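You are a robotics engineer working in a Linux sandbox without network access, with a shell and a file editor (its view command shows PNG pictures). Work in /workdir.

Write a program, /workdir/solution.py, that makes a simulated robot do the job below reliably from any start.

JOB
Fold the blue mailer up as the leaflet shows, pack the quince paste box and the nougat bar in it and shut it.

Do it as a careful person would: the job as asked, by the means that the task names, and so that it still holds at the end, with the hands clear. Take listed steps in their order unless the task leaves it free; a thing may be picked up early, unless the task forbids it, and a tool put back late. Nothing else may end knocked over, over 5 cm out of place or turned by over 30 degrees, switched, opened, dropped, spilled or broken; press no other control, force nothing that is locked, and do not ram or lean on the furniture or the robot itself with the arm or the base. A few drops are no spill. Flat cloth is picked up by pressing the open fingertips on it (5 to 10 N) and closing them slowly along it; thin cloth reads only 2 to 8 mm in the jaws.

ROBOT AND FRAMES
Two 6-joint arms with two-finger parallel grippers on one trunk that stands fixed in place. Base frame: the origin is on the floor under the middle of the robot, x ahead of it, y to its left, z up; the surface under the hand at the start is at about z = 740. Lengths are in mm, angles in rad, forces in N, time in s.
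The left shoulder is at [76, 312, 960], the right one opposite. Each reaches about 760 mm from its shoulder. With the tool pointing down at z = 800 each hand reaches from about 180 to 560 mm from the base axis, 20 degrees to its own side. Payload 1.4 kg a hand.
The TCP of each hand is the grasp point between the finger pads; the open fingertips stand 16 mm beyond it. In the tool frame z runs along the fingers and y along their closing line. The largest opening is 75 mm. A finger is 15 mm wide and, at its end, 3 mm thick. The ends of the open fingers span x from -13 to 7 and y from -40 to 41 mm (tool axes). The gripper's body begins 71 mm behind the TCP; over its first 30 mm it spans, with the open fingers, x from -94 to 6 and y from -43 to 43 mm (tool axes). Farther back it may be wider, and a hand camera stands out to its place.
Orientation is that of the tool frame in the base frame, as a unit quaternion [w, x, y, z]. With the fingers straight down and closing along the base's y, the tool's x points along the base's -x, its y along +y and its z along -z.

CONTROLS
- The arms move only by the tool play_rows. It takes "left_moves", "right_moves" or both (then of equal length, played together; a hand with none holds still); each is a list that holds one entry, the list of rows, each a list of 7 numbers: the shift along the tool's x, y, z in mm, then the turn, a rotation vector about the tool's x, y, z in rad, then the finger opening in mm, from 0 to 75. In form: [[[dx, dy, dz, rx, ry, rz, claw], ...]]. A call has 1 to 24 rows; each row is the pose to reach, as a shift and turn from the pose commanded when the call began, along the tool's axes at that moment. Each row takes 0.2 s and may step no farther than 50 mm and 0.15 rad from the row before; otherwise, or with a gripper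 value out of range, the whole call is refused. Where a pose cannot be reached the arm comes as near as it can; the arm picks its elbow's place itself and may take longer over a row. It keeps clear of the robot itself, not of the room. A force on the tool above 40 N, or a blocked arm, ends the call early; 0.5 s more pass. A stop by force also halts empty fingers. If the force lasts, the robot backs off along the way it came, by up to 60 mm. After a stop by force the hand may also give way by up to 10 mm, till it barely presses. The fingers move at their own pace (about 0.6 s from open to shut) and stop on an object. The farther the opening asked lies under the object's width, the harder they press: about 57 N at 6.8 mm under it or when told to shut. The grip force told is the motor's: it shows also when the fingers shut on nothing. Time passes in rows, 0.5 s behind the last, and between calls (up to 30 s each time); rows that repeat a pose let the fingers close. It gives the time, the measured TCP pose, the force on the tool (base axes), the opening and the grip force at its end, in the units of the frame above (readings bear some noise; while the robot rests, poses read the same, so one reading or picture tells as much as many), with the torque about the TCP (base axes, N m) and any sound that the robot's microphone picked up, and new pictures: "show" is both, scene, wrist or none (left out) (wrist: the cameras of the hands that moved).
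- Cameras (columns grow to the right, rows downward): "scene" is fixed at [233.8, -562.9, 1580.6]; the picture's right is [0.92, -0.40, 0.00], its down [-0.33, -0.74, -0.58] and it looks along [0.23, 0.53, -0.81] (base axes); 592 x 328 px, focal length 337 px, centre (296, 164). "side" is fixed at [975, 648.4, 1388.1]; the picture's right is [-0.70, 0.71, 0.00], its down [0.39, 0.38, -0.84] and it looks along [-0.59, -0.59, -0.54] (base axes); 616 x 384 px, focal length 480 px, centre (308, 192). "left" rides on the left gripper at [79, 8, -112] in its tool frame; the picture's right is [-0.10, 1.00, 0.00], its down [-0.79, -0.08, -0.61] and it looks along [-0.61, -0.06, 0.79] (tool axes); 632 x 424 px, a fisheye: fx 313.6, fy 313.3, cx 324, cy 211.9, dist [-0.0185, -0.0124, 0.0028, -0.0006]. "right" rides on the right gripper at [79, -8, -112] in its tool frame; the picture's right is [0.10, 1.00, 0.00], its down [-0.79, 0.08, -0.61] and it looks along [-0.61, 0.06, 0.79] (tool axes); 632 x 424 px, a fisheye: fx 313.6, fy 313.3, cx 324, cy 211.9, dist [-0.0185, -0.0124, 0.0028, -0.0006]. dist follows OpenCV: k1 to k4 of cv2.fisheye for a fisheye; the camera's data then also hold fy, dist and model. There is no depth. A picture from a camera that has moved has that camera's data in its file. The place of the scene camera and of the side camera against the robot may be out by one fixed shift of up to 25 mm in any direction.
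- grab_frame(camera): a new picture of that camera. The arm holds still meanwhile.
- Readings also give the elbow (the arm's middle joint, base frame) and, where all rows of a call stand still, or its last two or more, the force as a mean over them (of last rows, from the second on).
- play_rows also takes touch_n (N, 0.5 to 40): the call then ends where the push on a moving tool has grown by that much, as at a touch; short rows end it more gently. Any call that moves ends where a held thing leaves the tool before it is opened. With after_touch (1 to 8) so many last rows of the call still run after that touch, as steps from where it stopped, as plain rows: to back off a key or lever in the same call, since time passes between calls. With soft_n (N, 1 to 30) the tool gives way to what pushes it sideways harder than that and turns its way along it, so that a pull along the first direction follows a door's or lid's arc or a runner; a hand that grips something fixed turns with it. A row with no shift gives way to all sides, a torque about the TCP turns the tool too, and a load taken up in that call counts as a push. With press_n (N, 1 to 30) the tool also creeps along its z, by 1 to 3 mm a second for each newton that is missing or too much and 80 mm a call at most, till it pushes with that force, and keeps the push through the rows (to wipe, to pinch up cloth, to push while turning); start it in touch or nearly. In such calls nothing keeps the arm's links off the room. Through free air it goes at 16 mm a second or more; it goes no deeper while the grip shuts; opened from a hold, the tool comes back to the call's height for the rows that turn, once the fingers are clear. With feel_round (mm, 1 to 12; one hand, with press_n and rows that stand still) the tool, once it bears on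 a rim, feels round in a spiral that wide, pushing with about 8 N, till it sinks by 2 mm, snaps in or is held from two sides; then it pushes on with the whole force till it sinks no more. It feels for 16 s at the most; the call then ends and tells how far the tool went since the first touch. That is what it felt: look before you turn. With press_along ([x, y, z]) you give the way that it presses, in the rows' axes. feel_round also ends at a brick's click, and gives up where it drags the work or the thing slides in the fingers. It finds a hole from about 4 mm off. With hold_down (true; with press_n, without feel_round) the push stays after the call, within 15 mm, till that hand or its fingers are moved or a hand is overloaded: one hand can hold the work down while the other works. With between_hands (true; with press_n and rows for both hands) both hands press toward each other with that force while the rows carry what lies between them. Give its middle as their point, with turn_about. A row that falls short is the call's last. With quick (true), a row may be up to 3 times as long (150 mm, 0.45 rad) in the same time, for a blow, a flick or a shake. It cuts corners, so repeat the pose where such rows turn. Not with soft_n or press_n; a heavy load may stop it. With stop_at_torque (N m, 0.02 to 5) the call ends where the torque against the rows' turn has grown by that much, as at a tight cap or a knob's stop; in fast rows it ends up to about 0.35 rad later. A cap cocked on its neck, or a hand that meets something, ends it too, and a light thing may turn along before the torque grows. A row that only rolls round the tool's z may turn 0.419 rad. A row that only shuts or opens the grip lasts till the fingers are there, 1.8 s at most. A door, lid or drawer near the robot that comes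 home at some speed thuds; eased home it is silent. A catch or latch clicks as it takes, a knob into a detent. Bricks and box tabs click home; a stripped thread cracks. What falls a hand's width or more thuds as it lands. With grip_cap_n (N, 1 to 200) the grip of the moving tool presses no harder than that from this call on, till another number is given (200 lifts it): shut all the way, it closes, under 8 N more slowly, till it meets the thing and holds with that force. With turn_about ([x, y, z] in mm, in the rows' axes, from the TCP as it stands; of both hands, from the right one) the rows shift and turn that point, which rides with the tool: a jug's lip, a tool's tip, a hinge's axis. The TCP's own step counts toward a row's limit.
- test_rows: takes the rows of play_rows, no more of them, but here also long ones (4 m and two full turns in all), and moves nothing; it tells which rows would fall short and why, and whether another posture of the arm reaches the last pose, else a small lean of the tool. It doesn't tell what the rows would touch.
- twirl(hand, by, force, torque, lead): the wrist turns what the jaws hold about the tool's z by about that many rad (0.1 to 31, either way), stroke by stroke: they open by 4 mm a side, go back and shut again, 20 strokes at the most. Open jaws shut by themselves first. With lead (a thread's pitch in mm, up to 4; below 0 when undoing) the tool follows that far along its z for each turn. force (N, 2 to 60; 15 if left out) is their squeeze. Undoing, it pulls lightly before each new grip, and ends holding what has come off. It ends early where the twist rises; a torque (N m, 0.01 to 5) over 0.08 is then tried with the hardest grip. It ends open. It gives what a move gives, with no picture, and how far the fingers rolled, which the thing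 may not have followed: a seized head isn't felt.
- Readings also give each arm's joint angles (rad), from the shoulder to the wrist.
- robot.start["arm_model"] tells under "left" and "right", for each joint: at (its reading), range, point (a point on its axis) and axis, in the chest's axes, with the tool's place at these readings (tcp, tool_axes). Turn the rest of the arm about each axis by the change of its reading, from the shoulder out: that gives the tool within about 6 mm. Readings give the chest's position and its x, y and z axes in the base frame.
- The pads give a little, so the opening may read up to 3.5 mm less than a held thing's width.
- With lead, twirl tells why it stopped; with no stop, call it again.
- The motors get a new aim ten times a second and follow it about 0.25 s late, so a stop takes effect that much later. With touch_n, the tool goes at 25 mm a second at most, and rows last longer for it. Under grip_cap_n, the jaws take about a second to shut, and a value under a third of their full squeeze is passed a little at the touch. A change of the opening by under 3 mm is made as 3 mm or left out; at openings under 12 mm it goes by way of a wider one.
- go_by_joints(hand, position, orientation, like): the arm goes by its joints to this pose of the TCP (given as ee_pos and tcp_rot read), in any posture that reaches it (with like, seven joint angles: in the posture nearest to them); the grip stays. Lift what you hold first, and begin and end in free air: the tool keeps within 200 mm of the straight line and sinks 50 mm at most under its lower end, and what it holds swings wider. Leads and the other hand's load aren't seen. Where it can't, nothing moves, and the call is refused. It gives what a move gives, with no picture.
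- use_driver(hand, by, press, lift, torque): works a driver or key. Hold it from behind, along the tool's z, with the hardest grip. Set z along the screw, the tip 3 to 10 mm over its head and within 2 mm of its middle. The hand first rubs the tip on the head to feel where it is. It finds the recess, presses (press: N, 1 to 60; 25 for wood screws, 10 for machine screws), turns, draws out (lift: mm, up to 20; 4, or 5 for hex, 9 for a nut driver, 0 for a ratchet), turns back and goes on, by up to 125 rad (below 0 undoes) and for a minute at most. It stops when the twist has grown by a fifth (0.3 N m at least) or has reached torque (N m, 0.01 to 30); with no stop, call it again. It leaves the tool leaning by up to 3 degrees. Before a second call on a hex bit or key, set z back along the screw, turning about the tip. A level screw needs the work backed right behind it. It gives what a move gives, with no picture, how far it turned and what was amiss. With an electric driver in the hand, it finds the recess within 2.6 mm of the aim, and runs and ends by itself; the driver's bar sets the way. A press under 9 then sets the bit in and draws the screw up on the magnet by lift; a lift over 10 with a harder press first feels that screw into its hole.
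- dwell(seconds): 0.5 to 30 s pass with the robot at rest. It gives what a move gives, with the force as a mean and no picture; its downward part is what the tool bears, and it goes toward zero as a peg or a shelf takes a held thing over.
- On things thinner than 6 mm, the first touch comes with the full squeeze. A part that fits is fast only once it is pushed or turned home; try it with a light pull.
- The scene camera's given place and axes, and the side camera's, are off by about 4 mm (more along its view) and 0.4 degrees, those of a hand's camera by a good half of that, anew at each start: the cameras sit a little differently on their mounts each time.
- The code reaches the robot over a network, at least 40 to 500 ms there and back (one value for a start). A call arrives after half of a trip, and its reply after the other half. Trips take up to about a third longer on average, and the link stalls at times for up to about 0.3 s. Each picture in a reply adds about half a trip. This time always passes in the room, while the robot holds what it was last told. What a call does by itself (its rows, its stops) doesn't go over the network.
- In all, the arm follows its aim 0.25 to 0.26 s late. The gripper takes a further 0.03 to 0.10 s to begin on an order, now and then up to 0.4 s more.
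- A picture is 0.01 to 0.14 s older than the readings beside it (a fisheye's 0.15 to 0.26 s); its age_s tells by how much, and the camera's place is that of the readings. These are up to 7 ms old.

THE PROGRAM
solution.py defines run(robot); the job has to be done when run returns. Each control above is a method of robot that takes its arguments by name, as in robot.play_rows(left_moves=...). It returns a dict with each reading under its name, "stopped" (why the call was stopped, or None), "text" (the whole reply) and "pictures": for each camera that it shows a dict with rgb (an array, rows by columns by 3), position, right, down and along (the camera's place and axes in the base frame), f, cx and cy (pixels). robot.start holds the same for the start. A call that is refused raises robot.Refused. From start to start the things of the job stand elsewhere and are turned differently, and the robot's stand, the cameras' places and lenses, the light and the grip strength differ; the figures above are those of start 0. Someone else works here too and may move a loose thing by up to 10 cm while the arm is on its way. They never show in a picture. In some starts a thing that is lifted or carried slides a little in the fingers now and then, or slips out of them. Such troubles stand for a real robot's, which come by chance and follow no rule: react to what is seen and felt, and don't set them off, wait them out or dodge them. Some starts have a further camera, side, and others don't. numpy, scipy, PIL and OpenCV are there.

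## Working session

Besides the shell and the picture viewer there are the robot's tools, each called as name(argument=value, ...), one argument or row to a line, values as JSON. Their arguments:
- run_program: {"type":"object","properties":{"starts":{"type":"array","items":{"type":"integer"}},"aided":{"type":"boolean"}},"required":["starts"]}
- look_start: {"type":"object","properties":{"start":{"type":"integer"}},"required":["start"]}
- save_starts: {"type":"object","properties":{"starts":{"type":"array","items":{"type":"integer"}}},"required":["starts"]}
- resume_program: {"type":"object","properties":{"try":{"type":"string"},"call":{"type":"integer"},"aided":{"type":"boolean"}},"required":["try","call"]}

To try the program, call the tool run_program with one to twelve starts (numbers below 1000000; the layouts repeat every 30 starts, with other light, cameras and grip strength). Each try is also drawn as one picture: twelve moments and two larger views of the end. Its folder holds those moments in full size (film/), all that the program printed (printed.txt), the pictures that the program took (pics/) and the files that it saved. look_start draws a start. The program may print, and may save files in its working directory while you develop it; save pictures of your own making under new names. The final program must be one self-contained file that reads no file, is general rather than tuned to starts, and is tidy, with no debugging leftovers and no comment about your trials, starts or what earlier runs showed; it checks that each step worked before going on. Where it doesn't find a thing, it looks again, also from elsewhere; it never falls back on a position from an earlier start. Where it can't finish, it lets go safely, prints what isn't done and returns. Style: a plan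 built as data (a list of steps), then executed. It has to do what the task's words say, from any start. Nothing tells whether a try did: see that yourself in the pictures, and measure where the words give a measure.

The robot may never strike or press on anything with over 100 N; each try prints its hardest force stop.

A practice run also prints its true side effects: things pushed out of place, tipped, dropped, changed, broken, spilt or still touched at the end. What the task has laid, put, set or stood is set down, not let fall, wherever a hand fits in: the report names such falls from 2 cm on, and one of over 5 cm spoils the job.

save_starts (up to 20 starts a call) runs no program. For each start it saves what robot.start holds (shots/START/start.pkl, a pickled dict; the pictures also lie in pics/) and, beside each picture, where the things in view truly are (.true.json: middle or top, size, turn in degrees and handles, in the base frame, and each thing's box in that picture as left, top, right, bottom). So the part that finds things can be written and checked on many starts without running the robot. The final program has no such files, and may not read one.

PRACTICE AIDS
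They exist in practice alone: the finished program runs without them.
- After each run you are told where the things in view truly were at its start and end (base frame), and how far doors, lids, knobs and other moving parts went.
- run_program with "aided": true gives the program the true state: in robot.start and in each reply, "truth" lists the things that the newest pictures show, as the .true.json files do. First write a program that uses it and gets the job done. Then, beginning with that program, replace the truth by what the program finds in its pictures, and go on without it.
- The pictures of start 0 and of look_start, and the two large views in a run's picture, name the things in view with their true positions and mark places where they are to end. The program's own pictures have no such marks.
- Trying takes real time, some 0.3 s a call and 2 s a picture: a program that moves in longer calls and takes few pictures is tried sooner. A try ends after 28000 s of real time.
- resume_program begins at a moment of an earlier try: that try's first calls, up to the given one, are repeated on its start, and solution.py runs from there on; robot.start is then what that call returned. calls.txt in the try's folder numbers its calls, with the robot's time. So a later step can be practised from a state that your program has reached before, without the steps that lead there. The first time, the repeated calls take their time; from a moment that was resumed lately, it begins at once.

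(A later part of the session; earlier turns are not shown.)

```bash
cd /workdir; ls dev; cat dev/card.py; cat dev/mk.py
```

```text
V4.pkl
arm.py
avg.py
bundle.py
bundle2.py
bundle3.py
cal13.pkl
cam.py
card.py
common.py
e1.py
e10.py
e11.py
e12.py
e13.py
e14.py
e2.py
e3.py
e4.py
e5.py
e6.py
e7.py
e8.py
e9.py
fit0.py
fit1.py
fit2.py
fr.py
g1.py
g2.py
g3.py
g4.py
geo.py
kerr.py
kerr2.py
kin.py
leaf.png
m.png
m_scene0.png
m_scene1.png
mk.py
mont.py
mot0.py
mot1.py
show.py
sk.py
summ.py
t1.py
true_pose.json


def mirrored(half):
    return half + [(-x, y) for x, y in reversed(half)]


# Each panel: its parent, a point of its crease, the way it points when flat, and its outline when flat.
PANELS = {
    'base': (None, (0, 0), (0, 1), mirrored([(98.3, -59), (98.3, 59)])),
    'F': ('base', (0, -59), (0, -1), mirrored([(0.1, -110.3), (7.9, -113.6), (11.2, -121.5), (95, -121.5), (95, -59)])),
    'B': ('base', (0, 59), (0, 1), mirrored([(95, 59), (95, 122)])),
    'L': ('B', (0, 122), (0, 1), mirrored([(87, 122), (87, 236.4)])),
    'T': ('L', (0, 236.4), (0, 1), mirrored([(81.3, 236.4), (81.3, 273), (78.6, 283), (71, 290.4), (61, 293)])),
}
for _side, _sign in (('r', 1), ('l', -1)):
    for _name, _parent, _x, _outline in (
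            ('fe', 'F', 95, [(95, -119.7), (124, -117.7), (148.2, -104), (148.2, -66), (146, -62.5), (95, -62)]),
            ('be', 'B', 95, [(95, 62), (146, 62.5), (148.2, 66), (148.2, 104), (124, 117.7), (95, 119.7)]),
            ('O', 'base', 98.3, [(98.3, -60.4), (161.3, -60.4), (161.3, 60.4), (98.3, 60.4)]),
            ('T', _side + 'O', 161.3, [(161.3, -56.1), (168.2, -55.8), (168.2, 55.8), (161.3, 56.1)]),
            ('I', _side + 'T', 168.2, [(168.2, -55.8), (228.6, -53.5), (228.6, 53.5), (168.2, 55.8)]),
            ('W', 'L', 87, [(87, 123.5), (100, 128.3), (110, 134.8), (119, 143.6), (128, 154.5), (139.8, 173.7), (139.8, 212), (87, 229)])):
        PANELS[_side + _name] = (_parent, (_sign * _x, 0), (_sign, 0), [(_sign * x, y) for x, y in _outline][::_sign])


def panel_poses(folds):
    """For each panel the motion that takes it from the flat blank to its place, for folds in degrees."""
    poses = {}
    for name, (parent, point, way, _) in PANELS.items():
        R = turn(np.array([way[1], -way[0], 0.0]) * np.radians(folds.get(name, 0.0)))
        pivot = np.array([*point, 1.5])
        poses[name] = poses.get(parent, np.eye(4)) @ pose(R, pivot - R @ pivot)
    return poses
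import sys,base64
from common import *
if len(sys.argv)>2:
    L=pickle.load(open(rundir(int(sys.argv[2]))+'/log.pkl','rb'));n=int(sys.argv[3])
    e=L[n-L[0].get('n',int(sys.argv[4]) if len(sys.argv)>4 else 0)]
    st={k:e[k] for k in('cmd','open','lead','goal','cal','bias','push','mem','ang')};st['n']=n
else: st={'cal':pickle.load(open('cal13.pkl','rb')),'n':0}
src='PIXEL_OFFSET=0.5\n'+''.join(open(f+'.py').read() for f in('kin','cam','arm','card','mot1','sk'))+f'\nSTATE={base64.b64encode(pickle.dumps(st))!r}\n'+open(sys.argv[1]).read()
open('../solution.py','w').write(src)
```

```bash
cd /workdir/dev; cat mot1.py; cat sk.py
```

```text
import pickle, time, base64
np.set_printoptions(precision=1, suppress=True, linewidth=170)
DOWN = np.diag([-1.0, 1, -1])
rad = np.radians
KP=np.array([80,80,80,10,10,10.])

def aim(yaw=0, pitch=0, roll=0):
    """fingers lean by pitch so that they point toward heading yaw; roll about the fingers"""
    return rz(rad(yaw)) @ ry(-rad(pitch)) @ DOWN @ rz(rad(roll))

def ori(M, head, pitch=0, lean=0):
    '''head: body side in M; pitch: hand leans back toward its camera; lean>0: hand leans to the right of head'''
    return M[:3,:3] @ rz(rad(head)) @ rx(rad(lean)) @ ry(-rad(pitch)) @ DOWN

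def at(R, p, tip=(0, 0, 16)):
    return pose(R, np.asarray(p, float) - R @ np.asarray(tip, float))

def between(A, B, s):
    return pose(A[:3, :3] @ turn(s * rotvec(A[:3, :3].T @ B[:3, :3])), A[:3, 3] + s * (B[:3, 3] - A[:3, 3]))

SHORT={'front wall':'F','back wall':'B','lid':'L','tuck flap':'T'}
for _s in('left','right'):
    SHORT.update({_s+' front ear':_s[0]+'fe',_s+' back ear':_s[0]+'be',_s+' outer wall':_s[0]+'O',_s+' wall top':_s[0]+'T',_s+' inner wall':_s[0]+'I',_s+' lid wing':_s[0]+'W'})
OUT=[]
def fm(v): return '('+','.join(str(int(round(x))) for x in v)+')'
def say(*a): OUT.append(' '.join(str(x) for x in a))

class Bot:
    def __init__(s, robot, state):
        s.r = robot; s.told={}; s.log = []; s.cmd = {}; s.open = {}; s.T = {}; s.q = {}; s.lead={}; s.goal={}; s.Tr={}; s.F={}; s.ang={}; s.bias={}; s.push={h:np.zeros(3) for h in SIDE}
        s.n=state['n']-1; s.cal=state['cal']; s.mem=state.get('mem',{})
        if 'cmd' in state:
            for k in('cmd','open','lead','goal','bias','push','ang'): setattr(s,k,dict(state[k]))
        s.take(robot.start)
    def take(s, r):
        if 'left_ee_pos' in r:
            s.last = r
            for h in SIDE:
                s.Tr[h] = pose(Rot.from_quat(r[h + '_tcp_rot'], scalar_first=True).as_matrix(), r[h + '_ee_pos'])
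                s.q[h] = (ik(h,s.Tr[h])[0]+joints_of(h, r[h + '_joint angles']))/2
                new=h not in s.cmd
                if new: s.cmd[h] = s.Tr[h].copy(); s.open[h] = r[h + '_opening']; s.lead[h]=np.zeros(6); s.bias[h]=np.zeros(6)
                dr=np.clip((ik(h,s.cmd[h])[0]-s.q[h])/FRICTION*2,-1,1)
                s.T[h]=true_pose(h,s.q[h]+sag(h,s.q[h],dr),s.cal[h][0])
                if new: s.goal[h]=s.T[h]
                s.F[h]=np.array(r.get(h+'_mean force',r[h+'_contact_force']))
        for t in r.get('truth',[]):
            if t['name']=='blue mailer': s.m=t
            if 'now' in t: s.ang[SHORT[t['name'][12:]]]=t['now']
        ax={SHORT[t['name'][12:]]:np.array(t['axis']) for t in r.get('truth',[]) if 'now' in t}
        for k,kids,sg in(('B',('rbe','lbe'),1),('F',('rfe','lfe'),-1),('L',('rW','lW'),1)):
            for c in kids:
                if k not in ax and c in ax:
                    a=rz(-rad(s.m['yaw']))@ax[c]*(-1 if c[0]=='r' else 1)*sg
                    s.ang[k]=(np.degrees(np.arctan2(a[2],a[1]*sg))+90)%360-90-(s.ang.get('B',0) if k=='L' else 0)
        e = {k: v for k, v in r.items() if k != 'pictures'}
        e['pictures'] = {c: {k: v for k, v in p.items() if k != 'rgb'} for c, p in r.get('pictures', {}).items()}
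        for k in('cmd','open','lead','goal','T','q','cal','bias','push','ang','mem'): e[k]=dict(getattr(s,k))
        s.n+=1; e['n']=s.n; s.log.append(e)
        if r.get('stopped'): say('STOP', s.n, r['stopped'][:90])
        for k in r:
            if 'out of reach' in k: raise RuntimeError(f'{s.n} {k[:5]} {r[k]}')
            if 'sound' in k or 'heard' in k: say('SOUND',s.n,r[k])
        return r
    def joints(s,h,T):
        N=T
        for i in range(3):
            q,mg=ik(h,N); N=N@inv(true_pose(h,q+sag(h,q,0),s.cal[h][0]))@T
        return ik(h,N)
    def jump(s, h, T):
        C=fk(h,s.joints(h,T)[0])
        r = s.r.go_by_joints(hand=h, position=C[:3, 3].tolist(), orientation=Rot.from_matrix(C[:3, :3]).as_quat(scalar_first=True).tolist())
        s.cmd[h] = C; s.goal[h]=T; s.lead[h]=np.zeros(6); s.bias[h]=np.zeros(6); return s.take(r)
    def play(s, paths, **kw):
        n = max(len(p) for p in paths.values())
        show = kw.pop('show', None); seq={h:[] for h in paths}; prev={h:s.cmd[h] for h in paths}; q0={h:s.joints(h,s.goal[h])[0] for h in paths}; worst=9
        for j in range(n):
            C={};m=1
            for h,p in paths.items():
                T, o, F = p[min(j, len(p) - 1)]
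                q,mg=s.joints(h,T)
                if mg<worst: worst,wq=mg,q
                s.lead[h]=np.clip(s.lead[h]+(q-q0[h])/rad(.15),-1,1); q0[h]=q
                P,A,N=chain(h,q); dq=np.cross(A,apply(N,[0,0,16])-P)@F/1000/KP; s.push[h]=F
                C[h]=fk(h,q+dq+s.lead[h]*(FRICTION+BACKLASH)+s.bias[h]); s.goal[h]=T; s.open[h]=o
                D=inv(prev[h])@C[h]; m=max(m,int(np.linalg.norm(D[:3,3])/48)+1,int(np.linalg.norm(rotvec(D[:3,:3]))/.14)+1)
            for h in paths:
                seq[h]+=[(between(prev[h],C[h],(i+1)/m),s.open[h]) for i in range(m)]; prev[h]=C[h]
        if worst<0: say('LIMIT',np.degrees(wq))
        n=len(seq[h])
        for i in range(0, n, 24):
            args = dict(kw)
            for h in paths:
                rows=[]
                for C,o in seq[h][i:i+24]:
                    D = inv(s.cmd[h]) @ C
                    rows.append([*map(float, D[:3, 3]), *map(float, rotvec(D[:3, :3])), float(o)])
                args[h + '_moves'] = [rows]; s.cmd[h] = C
            if show and i + 24 >= n: args['show'] = show
            r = s.take(s.r.play_rows(**args))
            if r['stopped'] and 'held thing' in r['stopped']:
                say(r['stopped'])
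                for h in SIDE: s.cmd[h]=s.Tr[h] if h in paths else s.cmd[h]
                return s.play({h:p[-1:]*2 for h,p in paths.items()},show=show,**kw)
            if r['stopped']: raise RuntimeError(r['text'][:600])
        return r
    def press(s,h,F,n=2,**kw):
        s.goal[h]=s.T[h];s.lead[h]=np.zeros(6);s.bias[h]=s.q[h]-s.joints(h,s.T[h])[0]
        r=s.move(h,dict(F=F,n=n),hold=1,**kw);s.bias[h]=np.zeros(6);return r
    def via(s,h,Ts,o=None,step=25,F=None):
        A=s.goal[h];p=[];F0=s.push[h];o = s.open[h] if o is None else o;F=np.zeros(3) if F is None else np.array(F,float)
        for T in Ts:
            m=1
            if isinstance(T,dict): o=T.get('o',o);F=np.array(T.get('F',F),float);m=T.get('n',1);step=T.get('step',step);T=T.get('T',A)
            n = int(max(m, np.ceil(np.linalg.norm(T[:3, 3] - A[:3, 3]) / step), np.ceil(np.linalg.norm(rotvec(A[:3, :3].T @ T[:3, :3])) / min(.11,step/60)+np.linalg.norm(F-F0)/2.5)))
            p+=[(between(A, T, (i + 1) / n), o, F0+(F-F0)*(i+1)/n) for i in range(n)];A=T;F0=F
        return p
    def move(s, h, T, o=None, step=25, hold=0, F=None, **kw):
        p = s.via(h, T if isinstance(T,list) else [T], o, step, F)
        return s.play({h: p + p[-1:] * hold}, **kw)
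    def M(s):
        a=rad(s.m['yaw']);c=np.array(s.m['centre']);num=a*60**2;den=60**2
        for t in s.log[-1]['truth']:
            k={'front wall':-90,'back wall':90,'lid':90,'tuck flap':90,'right outer wall':0,'right wall top':0,'right inner wall':0,'left outer wall':180,'left wall top':180,'left inner wall':180}.get(t['name'][12:])
            if k is not None:
                for p in(t['pivot'],t['centre']):
                    d=np.array(p)-c;w=d[0]**2+d[1]**2;e=(np.arctan2(d[1],d[0])-rad(k)-a+np.pi)%(2*np.pi)-np.pi
                    if abs(e)<.1: num+=w*(a+e);den+=w
        return pose(rz(num/den),[c[0],c[1],740])
    def settle(s,h,n=2,tol=.7):
        for i in range(n):
            if np.linalg.norm(s.err(h))<tol: break
            dq=s.joints(h,s.goal[h])[0]-s.joints(h,s.T[h])[0]
            flip=(dq*s.lead[h]<0)&(abs(dq)>rad(.1))
            s.lead[h]=np.where(flip,np.sign(dq),s.lead[h]); s.bias[h]=np.where(flip,-s.bias[h]-dq,s.bias[h]+dq)
            s.move(h,s.goal[h])
    def err(s,h): return apply(s.T[h],[0,0,16])-apply(s.goal[h],[0,0,16])
    def grab(s, *cs):
        for c in cs: r=s.take(s.r.grab_frame(camera=c))
        return r
    def rep(s,tag='',hs=(),M=None):
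        M=pose(None,[0,0,740]) if M is None else M
        say(s.n,tag,*[f"{h[0]}{fm(apply(inv(M)@s.T[h],[0,0,16]))} e{fm(s.err(h)@M[:3,:3])} F{fm(s.F[h]@M[:3,:3])} o{s.last[h+'_opening']:.0f}" for h in hs],'|',*[int(x) for x in s.m['centre']],int(s.m['yaw']),s.m['tilt'],*[f'{k}{v:.0f}' for k,v in s.ang.items() if abs(v-s.told.get(k,0))>1.5])
        s.told.update({k:v for k,v in s.ang.items() if abs(v-s.told.get(k,0))>1.5})
    def save(s):
        pickle.dump(s.log, open('log.pkl', 'wb')); open('out.txt','w').write('\n'.join(OUT)+'\n')

M13=pose(rz(-1.6262750868870595),[439.68651407472174,-36.9537060887365,740.])
def run(robot):
    b=Bot(robot,pickle.loads(base64.b64decode(STATE)))
    try: exp(b)
    except Exception:
        import traceback; say(traceback.format_exc().strip().split(chr(10))[-1],[f.lineno for f in traceback.extract_tb(__import__("sys").exc_info()[2])])
    finally: b.save()
SG={'right':1,'left':-1};TIP=(7,0,15.5)
def hp(h,M,p,head,pitch=0,lean=0,tip=TIP):
    s=SG[h]
    return at(ori(M,90+s*(head-90),pitch,s*lean),apply(M,[s*p[0],p[1],p[2]]),(tip[0],s*tip[1],tip[2]))
def hv(h,M,*v): return M[:3,:3]@[SG[h]*v[0],v[1],v[2]]
def up(T,z): return pose(None,[0,0,z])@T
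def getM(b): b.grab('scene');return b.M()
def tipM(b,h,M,C=TIP): return apply(inv(M)@b.T[h],(C[0],SG[h]*C[1],C[2]))
def pry(b,h,name,head,p,out,width,pitch=30,cap=14,N=20,top=36):
    M=getM(b)
    s=-np.sign(np.cross([np.cos(rad(head)),np.sin(rad(head)),0],out)[2])
    o=min(75,width+15);mid=np.array(p,float)+np.array(out)*(width/2-2)
    A=lambda z:hp(h,M,mid+[0,0,z],head,pitch,s*np.degrees(2.4/o))
    b.move(h,[dict(T=A(60),o=o),A(20),dict(T=A(7),step=3)],hold=2,grip_cap_n=200);b.settle(h)
    b.move(h,[dict(T=A(1.5),step=2),dict(F=(0,0,-N),n=4)],hold=1)
    b.move(h,dict(F=(0,0,-N),o=0),F=(0,0,-N),hold=6,grip_cap_n=cap)
    w=b.last[h+'_opening'];C=(7,s*w/2,15.5);c=tipM(b,h,M,C)*[SG[h],1,1]
    b.move(h,[hp(h,M,c,head,pitch,-s*a,C) for a in np.linspace(0,top,int(top/3))],F=(0,0,-N),show='wrist');b.rep(f'pry {name} w{w} {c} {b.last[h+"_finger_force"]}',[h],M)
    b.move(h,[dict(T=b.goal[h],F=(0,0,0),o=75,n=4),up(b.goal[h],30),A(90)],grip_cap_n=200,show='both');b.rep('done')
    return b.ang[name]>5
def hold(b,h,M,p,head=180,pitch=38,lean=0,N=18,z=60):
    A=lambda z:hp(h,M,(p[0],p[1],z),head,pitch,lean)
    b.move(h,[dict(T=A(z),o=0),A(18),dict(T=A(3),step=3),dict(F=(0,0,-5),n=2)],hold=1)
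    b.press(h,(0,0,-N*.7));b.rep('hold',[h],M);b.press(h,(0,0,-N));b.rep('hold',[h],M)
def release(b,h,z=40):
    b.press(h,(0,0,-3));T=b.goal[h]=b.T[h]
    b.move(h,[dict(T=T,F=(0,0,0)),dict(T=up(T,10),step=4),dict(T=up(T,z),step=25)])
def park(b,h,M,z=150): b.move(h,hp(h,M,(230,-60,z),130,30))
def lowest(T,o): return apply(T,[[x,s*(o/2+t),15.5] for x in(-4,7) for s in(1,-1) for t in(0,3)])[:,2].min()-740
def rest(T,o,z): return up(T,z-lowest(T,o))
def foldF(b,M,dwell=10):
    h='right';o=26;C=(1,o/2,15.5);x=65
    def W(a,lean,o,back=0,pitch=25,r=40): return hp(h,M,(x,-59-r*np.cos(rad(a))-back*np.sin(rad(a)),1.5+r*np.sin(rad(a))-back*np.cos(rad(a))),180,pitch,-lean,(1,o/2,15.5))
    def FF(a,ft,fr=0): c,s=np.cos(rad(a)),np.sin(rad(a));return hv(h,M,0,fr*c+ft*s,-fr*s+ft*c)
    A=lambda y,z:rest(hp(h,M,(x,y,0),180,10,-38,C),o,z)
    b.move(h,[dict(T=A(-140,50),o=o),A(-135,20),dict(T=A(-128,8),step=3)],hold=2,grip_cap_n=200);say(tipM(b,h,M,C),lowest(b.T[h],o))
    b.move(h,dict(T=A(-114,3.5),step=3),hold=1,show='wrist');b.rep(f'in {tipM(b,h,M,C)}',[h],M)
    for a,lean,r,back,fr in[(20,38,53,9,1),(35,38,50,6,1),(55,36,42,2,0)]:
        b.move(h,W(a,lean,o,back,a/2.2,r),step=4,F=FF(a,3.5,fr));b.rep(f'a{a} {tipM(b,h,M,C)}',[h],M)
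    b.move(h,[dict(T=W(55,35,3,1.5),o=3,n=3),dict(o=0,F=(0,0,0),n=4)],F=FF(55,3),grip_cap_n=30,show='wrist');b.rep('pinch',[h],M)
    last=55
    for a in(75,100,126):
        b.move(h,[W(u,90-u,3,1.5,min(38,u/2.2)) for u in np.linspace(last,a,6)[1:]],show='wrist');last=a;b.rep(f'a{a}',[h],M)
    b.move(h,dict(T=W(130,-30,20,1.5,38,46),o=20,n=4),F=FF(130,4),grip_cap_n=200);b.rep('open',[h],M)
    b.move(h,W(143,-30,20,1.5,38,50),step=3,F=FF(140,5),show='both');b.rep('end',[h],M)
    b.take(b.r.dwell(seconds=dwell))
    b.move(h,[W(a,l,20,1.5,30,50) for a,l in[(125,-20),(110,-10),(90,5),(70,15)]],step=8,show='wrist');b.rep('back')
    b.move(h,up(b.goal[h],50),show='both');b.rep('off')
def foldB(b,M,dwell=10,top=142):
    h='right';o=30;C=(1,-o/2,15.5)
    A=lambda x,z:rest(hp(h,M,(x,188,0),90,15,54,C),o,z)
    b.move(h,[dict(T=hp(h,M,(220,0,130),110,30,20),o=o),A(190,70),A(160,20),dict(T=A(147,8),step=3)],hold=2,grip_cap_n=200);say(tipM(b,h,M,C),lowest(b.T[h],o))
    b.move(h,dict(T=A(130,2.5),step=3),hold=1,show='wrist');b.rep(f'in {tipM(b,h,M,C)}',[h],M)
    def W(a,x=108,o=9):
        phi=np.interp(a,[0,10,30,45,60,90,125],[-15,-8,3,10,20,35,45]);w=np.interp(a,[0,45,100,125,141],[35,35,22,5,-5])
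        W=M@panel_poses({'B':a,'L':min(a,4),'rW':w})['rW']
        return at(ori(W,90,-phi,90),apply(W,[x,188,0]),(1,-o/2,15.5))
    def FF(a,ft,fr=0): c,s=np.cos(rad(a)),np.sin(rad(a));return hv(h,M,0,-fr*c-ft*s,-fr*s+ft*c)
    b.move(h,[W(0,122,o),W(2,112,o),dict(T=W(4),o=9,n=3)],step=3,hold=1,show='wrist',F=hv(h,M,-1,0,1));b.rep('slot',[h],M)
    b.move(h,[dict(T=W(u),F=FF(u,1.8)) for u in np.linspace(4,102,20)[1:]],show='wrist');b.rep('up',[h],M)
    b.move(h,[dict(T=W(102,108,3),o=0,n=4),dict(F=FF(102,1.5)+(0,0,-6),n=3)],F=FF(102,1.8),grip_cap_n=20,show='both');b.rep('pinch',[h],M)
    release(b,'left',15);b.move('left',pose(None,hv('left',M,150,0,70))@b.goal['left'],show='scene');b.rep('left out',[h],M);last=102
    for a in(115,130,top):
        b.move(h,[dict(T=W(u,108,3),F=hv(h,M,0,-np.interp(u,[102,115],[1.5,0]),-np.interp(u,[102,110,125],[6,6,3.5]))) for u in np.linspace(last,a,5)[1:]],show='both');last=a;b.rep(f'a{a}',[h],M)
    b.take(b.r.dwell(seconds=dwell))
    b.move(h,[dict(T=W(u,108,3),F=(0,0,-2.5)) for u in np.linspace(last,88,12)[1:]],show='both');b.rep('back',[h],M)
    b.move(h,[dict(o=40,n=3),b.goal[h]@pose(None,[0,0,-100])],show='both');b.rep('off')

def onF(h,M,a,pitch=15,r=35,x=40): return hp(h,M,(x,-59-r*np.cos(rad(a)),1.5+r*np.sin(rad(a))),180,pitch,a-90,(1,0,15.5))
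def gripF(b,h,M,a,pitch=15,x=40):
    b.move(h,[dict(T=up(onF(h,M,a,pitch,90,x),30),o=30),onF(h,M,a,pitch,80,x),dict(T=onF(h,M,a,pitch,35,x),step=8)],hold=1,grip_cap_n=200)
    b.move(h,dict(o=0,n=4),show='wrist');b.rep('gripF',[h],M)
def swingF(b,h,M,a0,a1,pitch=15,N=4,x=40):
    b.move(h,[onF(h,M,a,pitch,35,x) for a in np.linspace(a0,a1,int(abs(a1-a0)/5)+2)],F=(0,0,-N),hold=1,show='both');b.rep(f'swing {a1}',[h],M)
def carry(b,h,M,x,y,yaw):
    N=pose(rz(rad(yaw)),[x,y,740]);G=inv(M)@b.goal[h]
    b.move(h,[between(M,N,u)@G for u in np.linspace(0,1,12)],step=10,hold=1,show='scene');b.rep('carry',[h],N);return N
def letgo(b,h,o=30,back=50):
    T=b.goal[h];b.move(h,[dict(T=T,F=(0,0,0),n=2),dict(o=o,n=3),dict(T=T@pose(None,[0,0,-back]),step=10)],F=b.push[h])

def hq(h,M,p,az,tilt,roll,tip=(1,0,15.5)):
    s=SG[h];R=M[:3,:3]@rz(rad(90+s*(az+180-90)))@ry(-rad(tilt))@DOWN@rz(rad(s*roll))
    return at(R,apply(M,[s*p[0],p[1],p[2]]),(tip[0],s*tip[1],tip[2]))
def ears(b,h,M,dwell=5):
    arc=lambda a,s,o,z=34:hq(h,M,(95+36*np.cos(rad(a)),s*(62-36*np.sin(rad(a))),z),*o)
    o0=(-25,54,-58);o1=(-50,42,-45)
    b.move(h,[dict(T=hq(h,M,(200,100,70),*o0),o=0),hq(h,M,(175,112,34),*o0),dict(T=hq(h,M,(137,108,34),*o0),step=10)],show='wrist');b.rep('behind',[h],M)
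    for x,y,a,o in[(136,78,30,o0),(134,48,45,(-38,48,-58)),(120,28,65,(-40,45,-54)),(95,22,100,(-42,42,-50)),(67,39,140,o1)]:
        b.move(h,hq(h,M,(x,y,34),*o),F=hv(h,M,-np.sin(rad(a)),-np.cos(rad(a)),0),step=8,hold=1,show='both');b.rep('be',[h],M)
    b.take(b.r.dwell(seconds=dwell))
    b.move(h,[arc(100,1,o1),arc(55,1,(-40,45,-54)),hq(h,M,(150,0,85),-20,40,-20)],step=12,show='both');b.rep('off')
def earF(b,h,M,dwell=5):
    o=(-30,45,0)
    b.move(h,[dict(T=hq(h,M,(165,-40,90),*o),o=0),hq(h,M,(142,-85,80),*o),dict(T=hq(h,M,(142,-85,25),*o),step=12)],show='wrist');b.rep('behind',[h],M)
    for x,y,a,az in[(141,-45,20,-30),(130,-28,50,-15),(100,-33,90,0),(90,-33,110,0),(84,-33,120,5),(79,-33,125,5)]:
        b.move(h,hq(h,M,(x,y,28),az,43,0),F=hv(h,M,-np.sin(rad(a)),max(0,np.cos(rad(a))),0),step=8,hold=1,show='both');b.rep('fe',[h],M)
    b.take(b.r.dwell(seconds=dwell))
    b.move(h,[hq(h,M,(125,-30,30),5,43,0),hq(h,M,(170,-20,85),5,43,0)],step=12,show='both');b.rep('off')
def wall(b,h,M,y=-12):
    def P(x,z,lean,o=0,pitch=28): return dict(T=hp(h,M,(x,y,z),90,pitch,lean,(4,o/2+1.5,15.5)),o=o)
    def A(psi,lean,r=108): return dict(P(98.3+r*np.cos(rad(psi)),1.5+r*np.sin(rad(psi)),lean,0,np.interp(psi,[0,60],[15,28])),F=hv(h,M,-np.sin(rad(psi)),0,np.cos(rad(psi)))*.7)
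    def C(t,lean,o,r=45): return dict(P(94-r*np.sin(rad(t)),66+r*np.cos(rad(t)),lean,o),F=hv(h,M,-np.cos(rad(t)),0,-np.sin(rad(t)))*1.5*[t<100,t<100,1])
    b.move(h,[P(245,70,54,0,15),P(240,25,54,0,15),dict(P(232,10,54,0,15),step=4)],hold=1,grip_cap_n=200)
    b.move(h,P(208,6,54,0,15),step=4,hold=1,show='wrist');b.rep('under',[h],M)
    for psi,l,r in((20,54,106),(45,50,90),(70,38,76),(88,28,76)):
        b.move(h,[A(psi-12,l+3,r+3),A(psi,l,r)],step=8,show='both');b.rep(f'psi{psi}',[h],M)
    for x,z,F in((94,77,(-2,0,0)),(89,76,(-3.5,0,-1.5)),(85,73,(-3,0,-3)),(82,68,(-2,0,-4))):
        b.move(h,dict(P(x,z,25),F=hv(h,M,*F)),step=4,hold=1,show='both');b.rep('T',[h],M)
    b.take(b.r.dwell(seconds=8))
    for x,z,o in((80,72,0),(65,76,10),(52,78,35)): b.move(h,dict(P(x,z,17,o),n=3,F=(0,0,-1.5)),step=4,show='both');b.rep('rel',[h],M)
    for t,l,o in((78,15,56),(95,15,58),(115,12,52),(135,8,42),(155,4,28),(168,0,17)):
        b.move(h,dict(C(t,l,o),n=3),step=5,hold=1,show='both');b.rep(f't{t}',[h],M)
    b.move(h,[dict(T=hp(h,M,(95,y,22),90,28,0,(4,0,15.5)),o=0,n=5)],grip_cap_n=20,hold=3,show='both');b.rep('click',[h],M)
    letgo(b,h,40,70);b.grab('scene',h);b.rep('off')

def restore(b,h,M):
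    o=(-20,35,0)
    b.move(h,[dict(T=hq(h,M,(90,-95,85),*o),o=0),dict(T=hq(h,M,(85,-90,38),*o),step=12)])
    b.move(h,hq(h,M,(85,-63,38),*o),F=hv(h,M,0,2,0),step=6,hold=3,show='both');b.rep('pushF',[h],M)
    b.move(h,[hq(h,M,(85,-80,40),*o),hq(h,M,(100,-85,95),*o)],show='both');b.rep('off')
    o=(5,55,90)
    b.move(h,[hq(h,M,(190,0,100),0,50,45),hq(h,M,(190,115,60),*o),hq(h,M,(85,115,34),*o)])
    b.move(h,hq(h,M,(82,66,34),*o),F=hv(h,M,0,-2,0),step=6,hold=3,show='both');b.rep('pushB',[h],M)
    b.move(h,[dict(T=hq(h,M,(85,100,36),*o),step=6),dict(T=hq(h,M,(190,100,70),*o),step=25)],show='both');b.rep('off')
```

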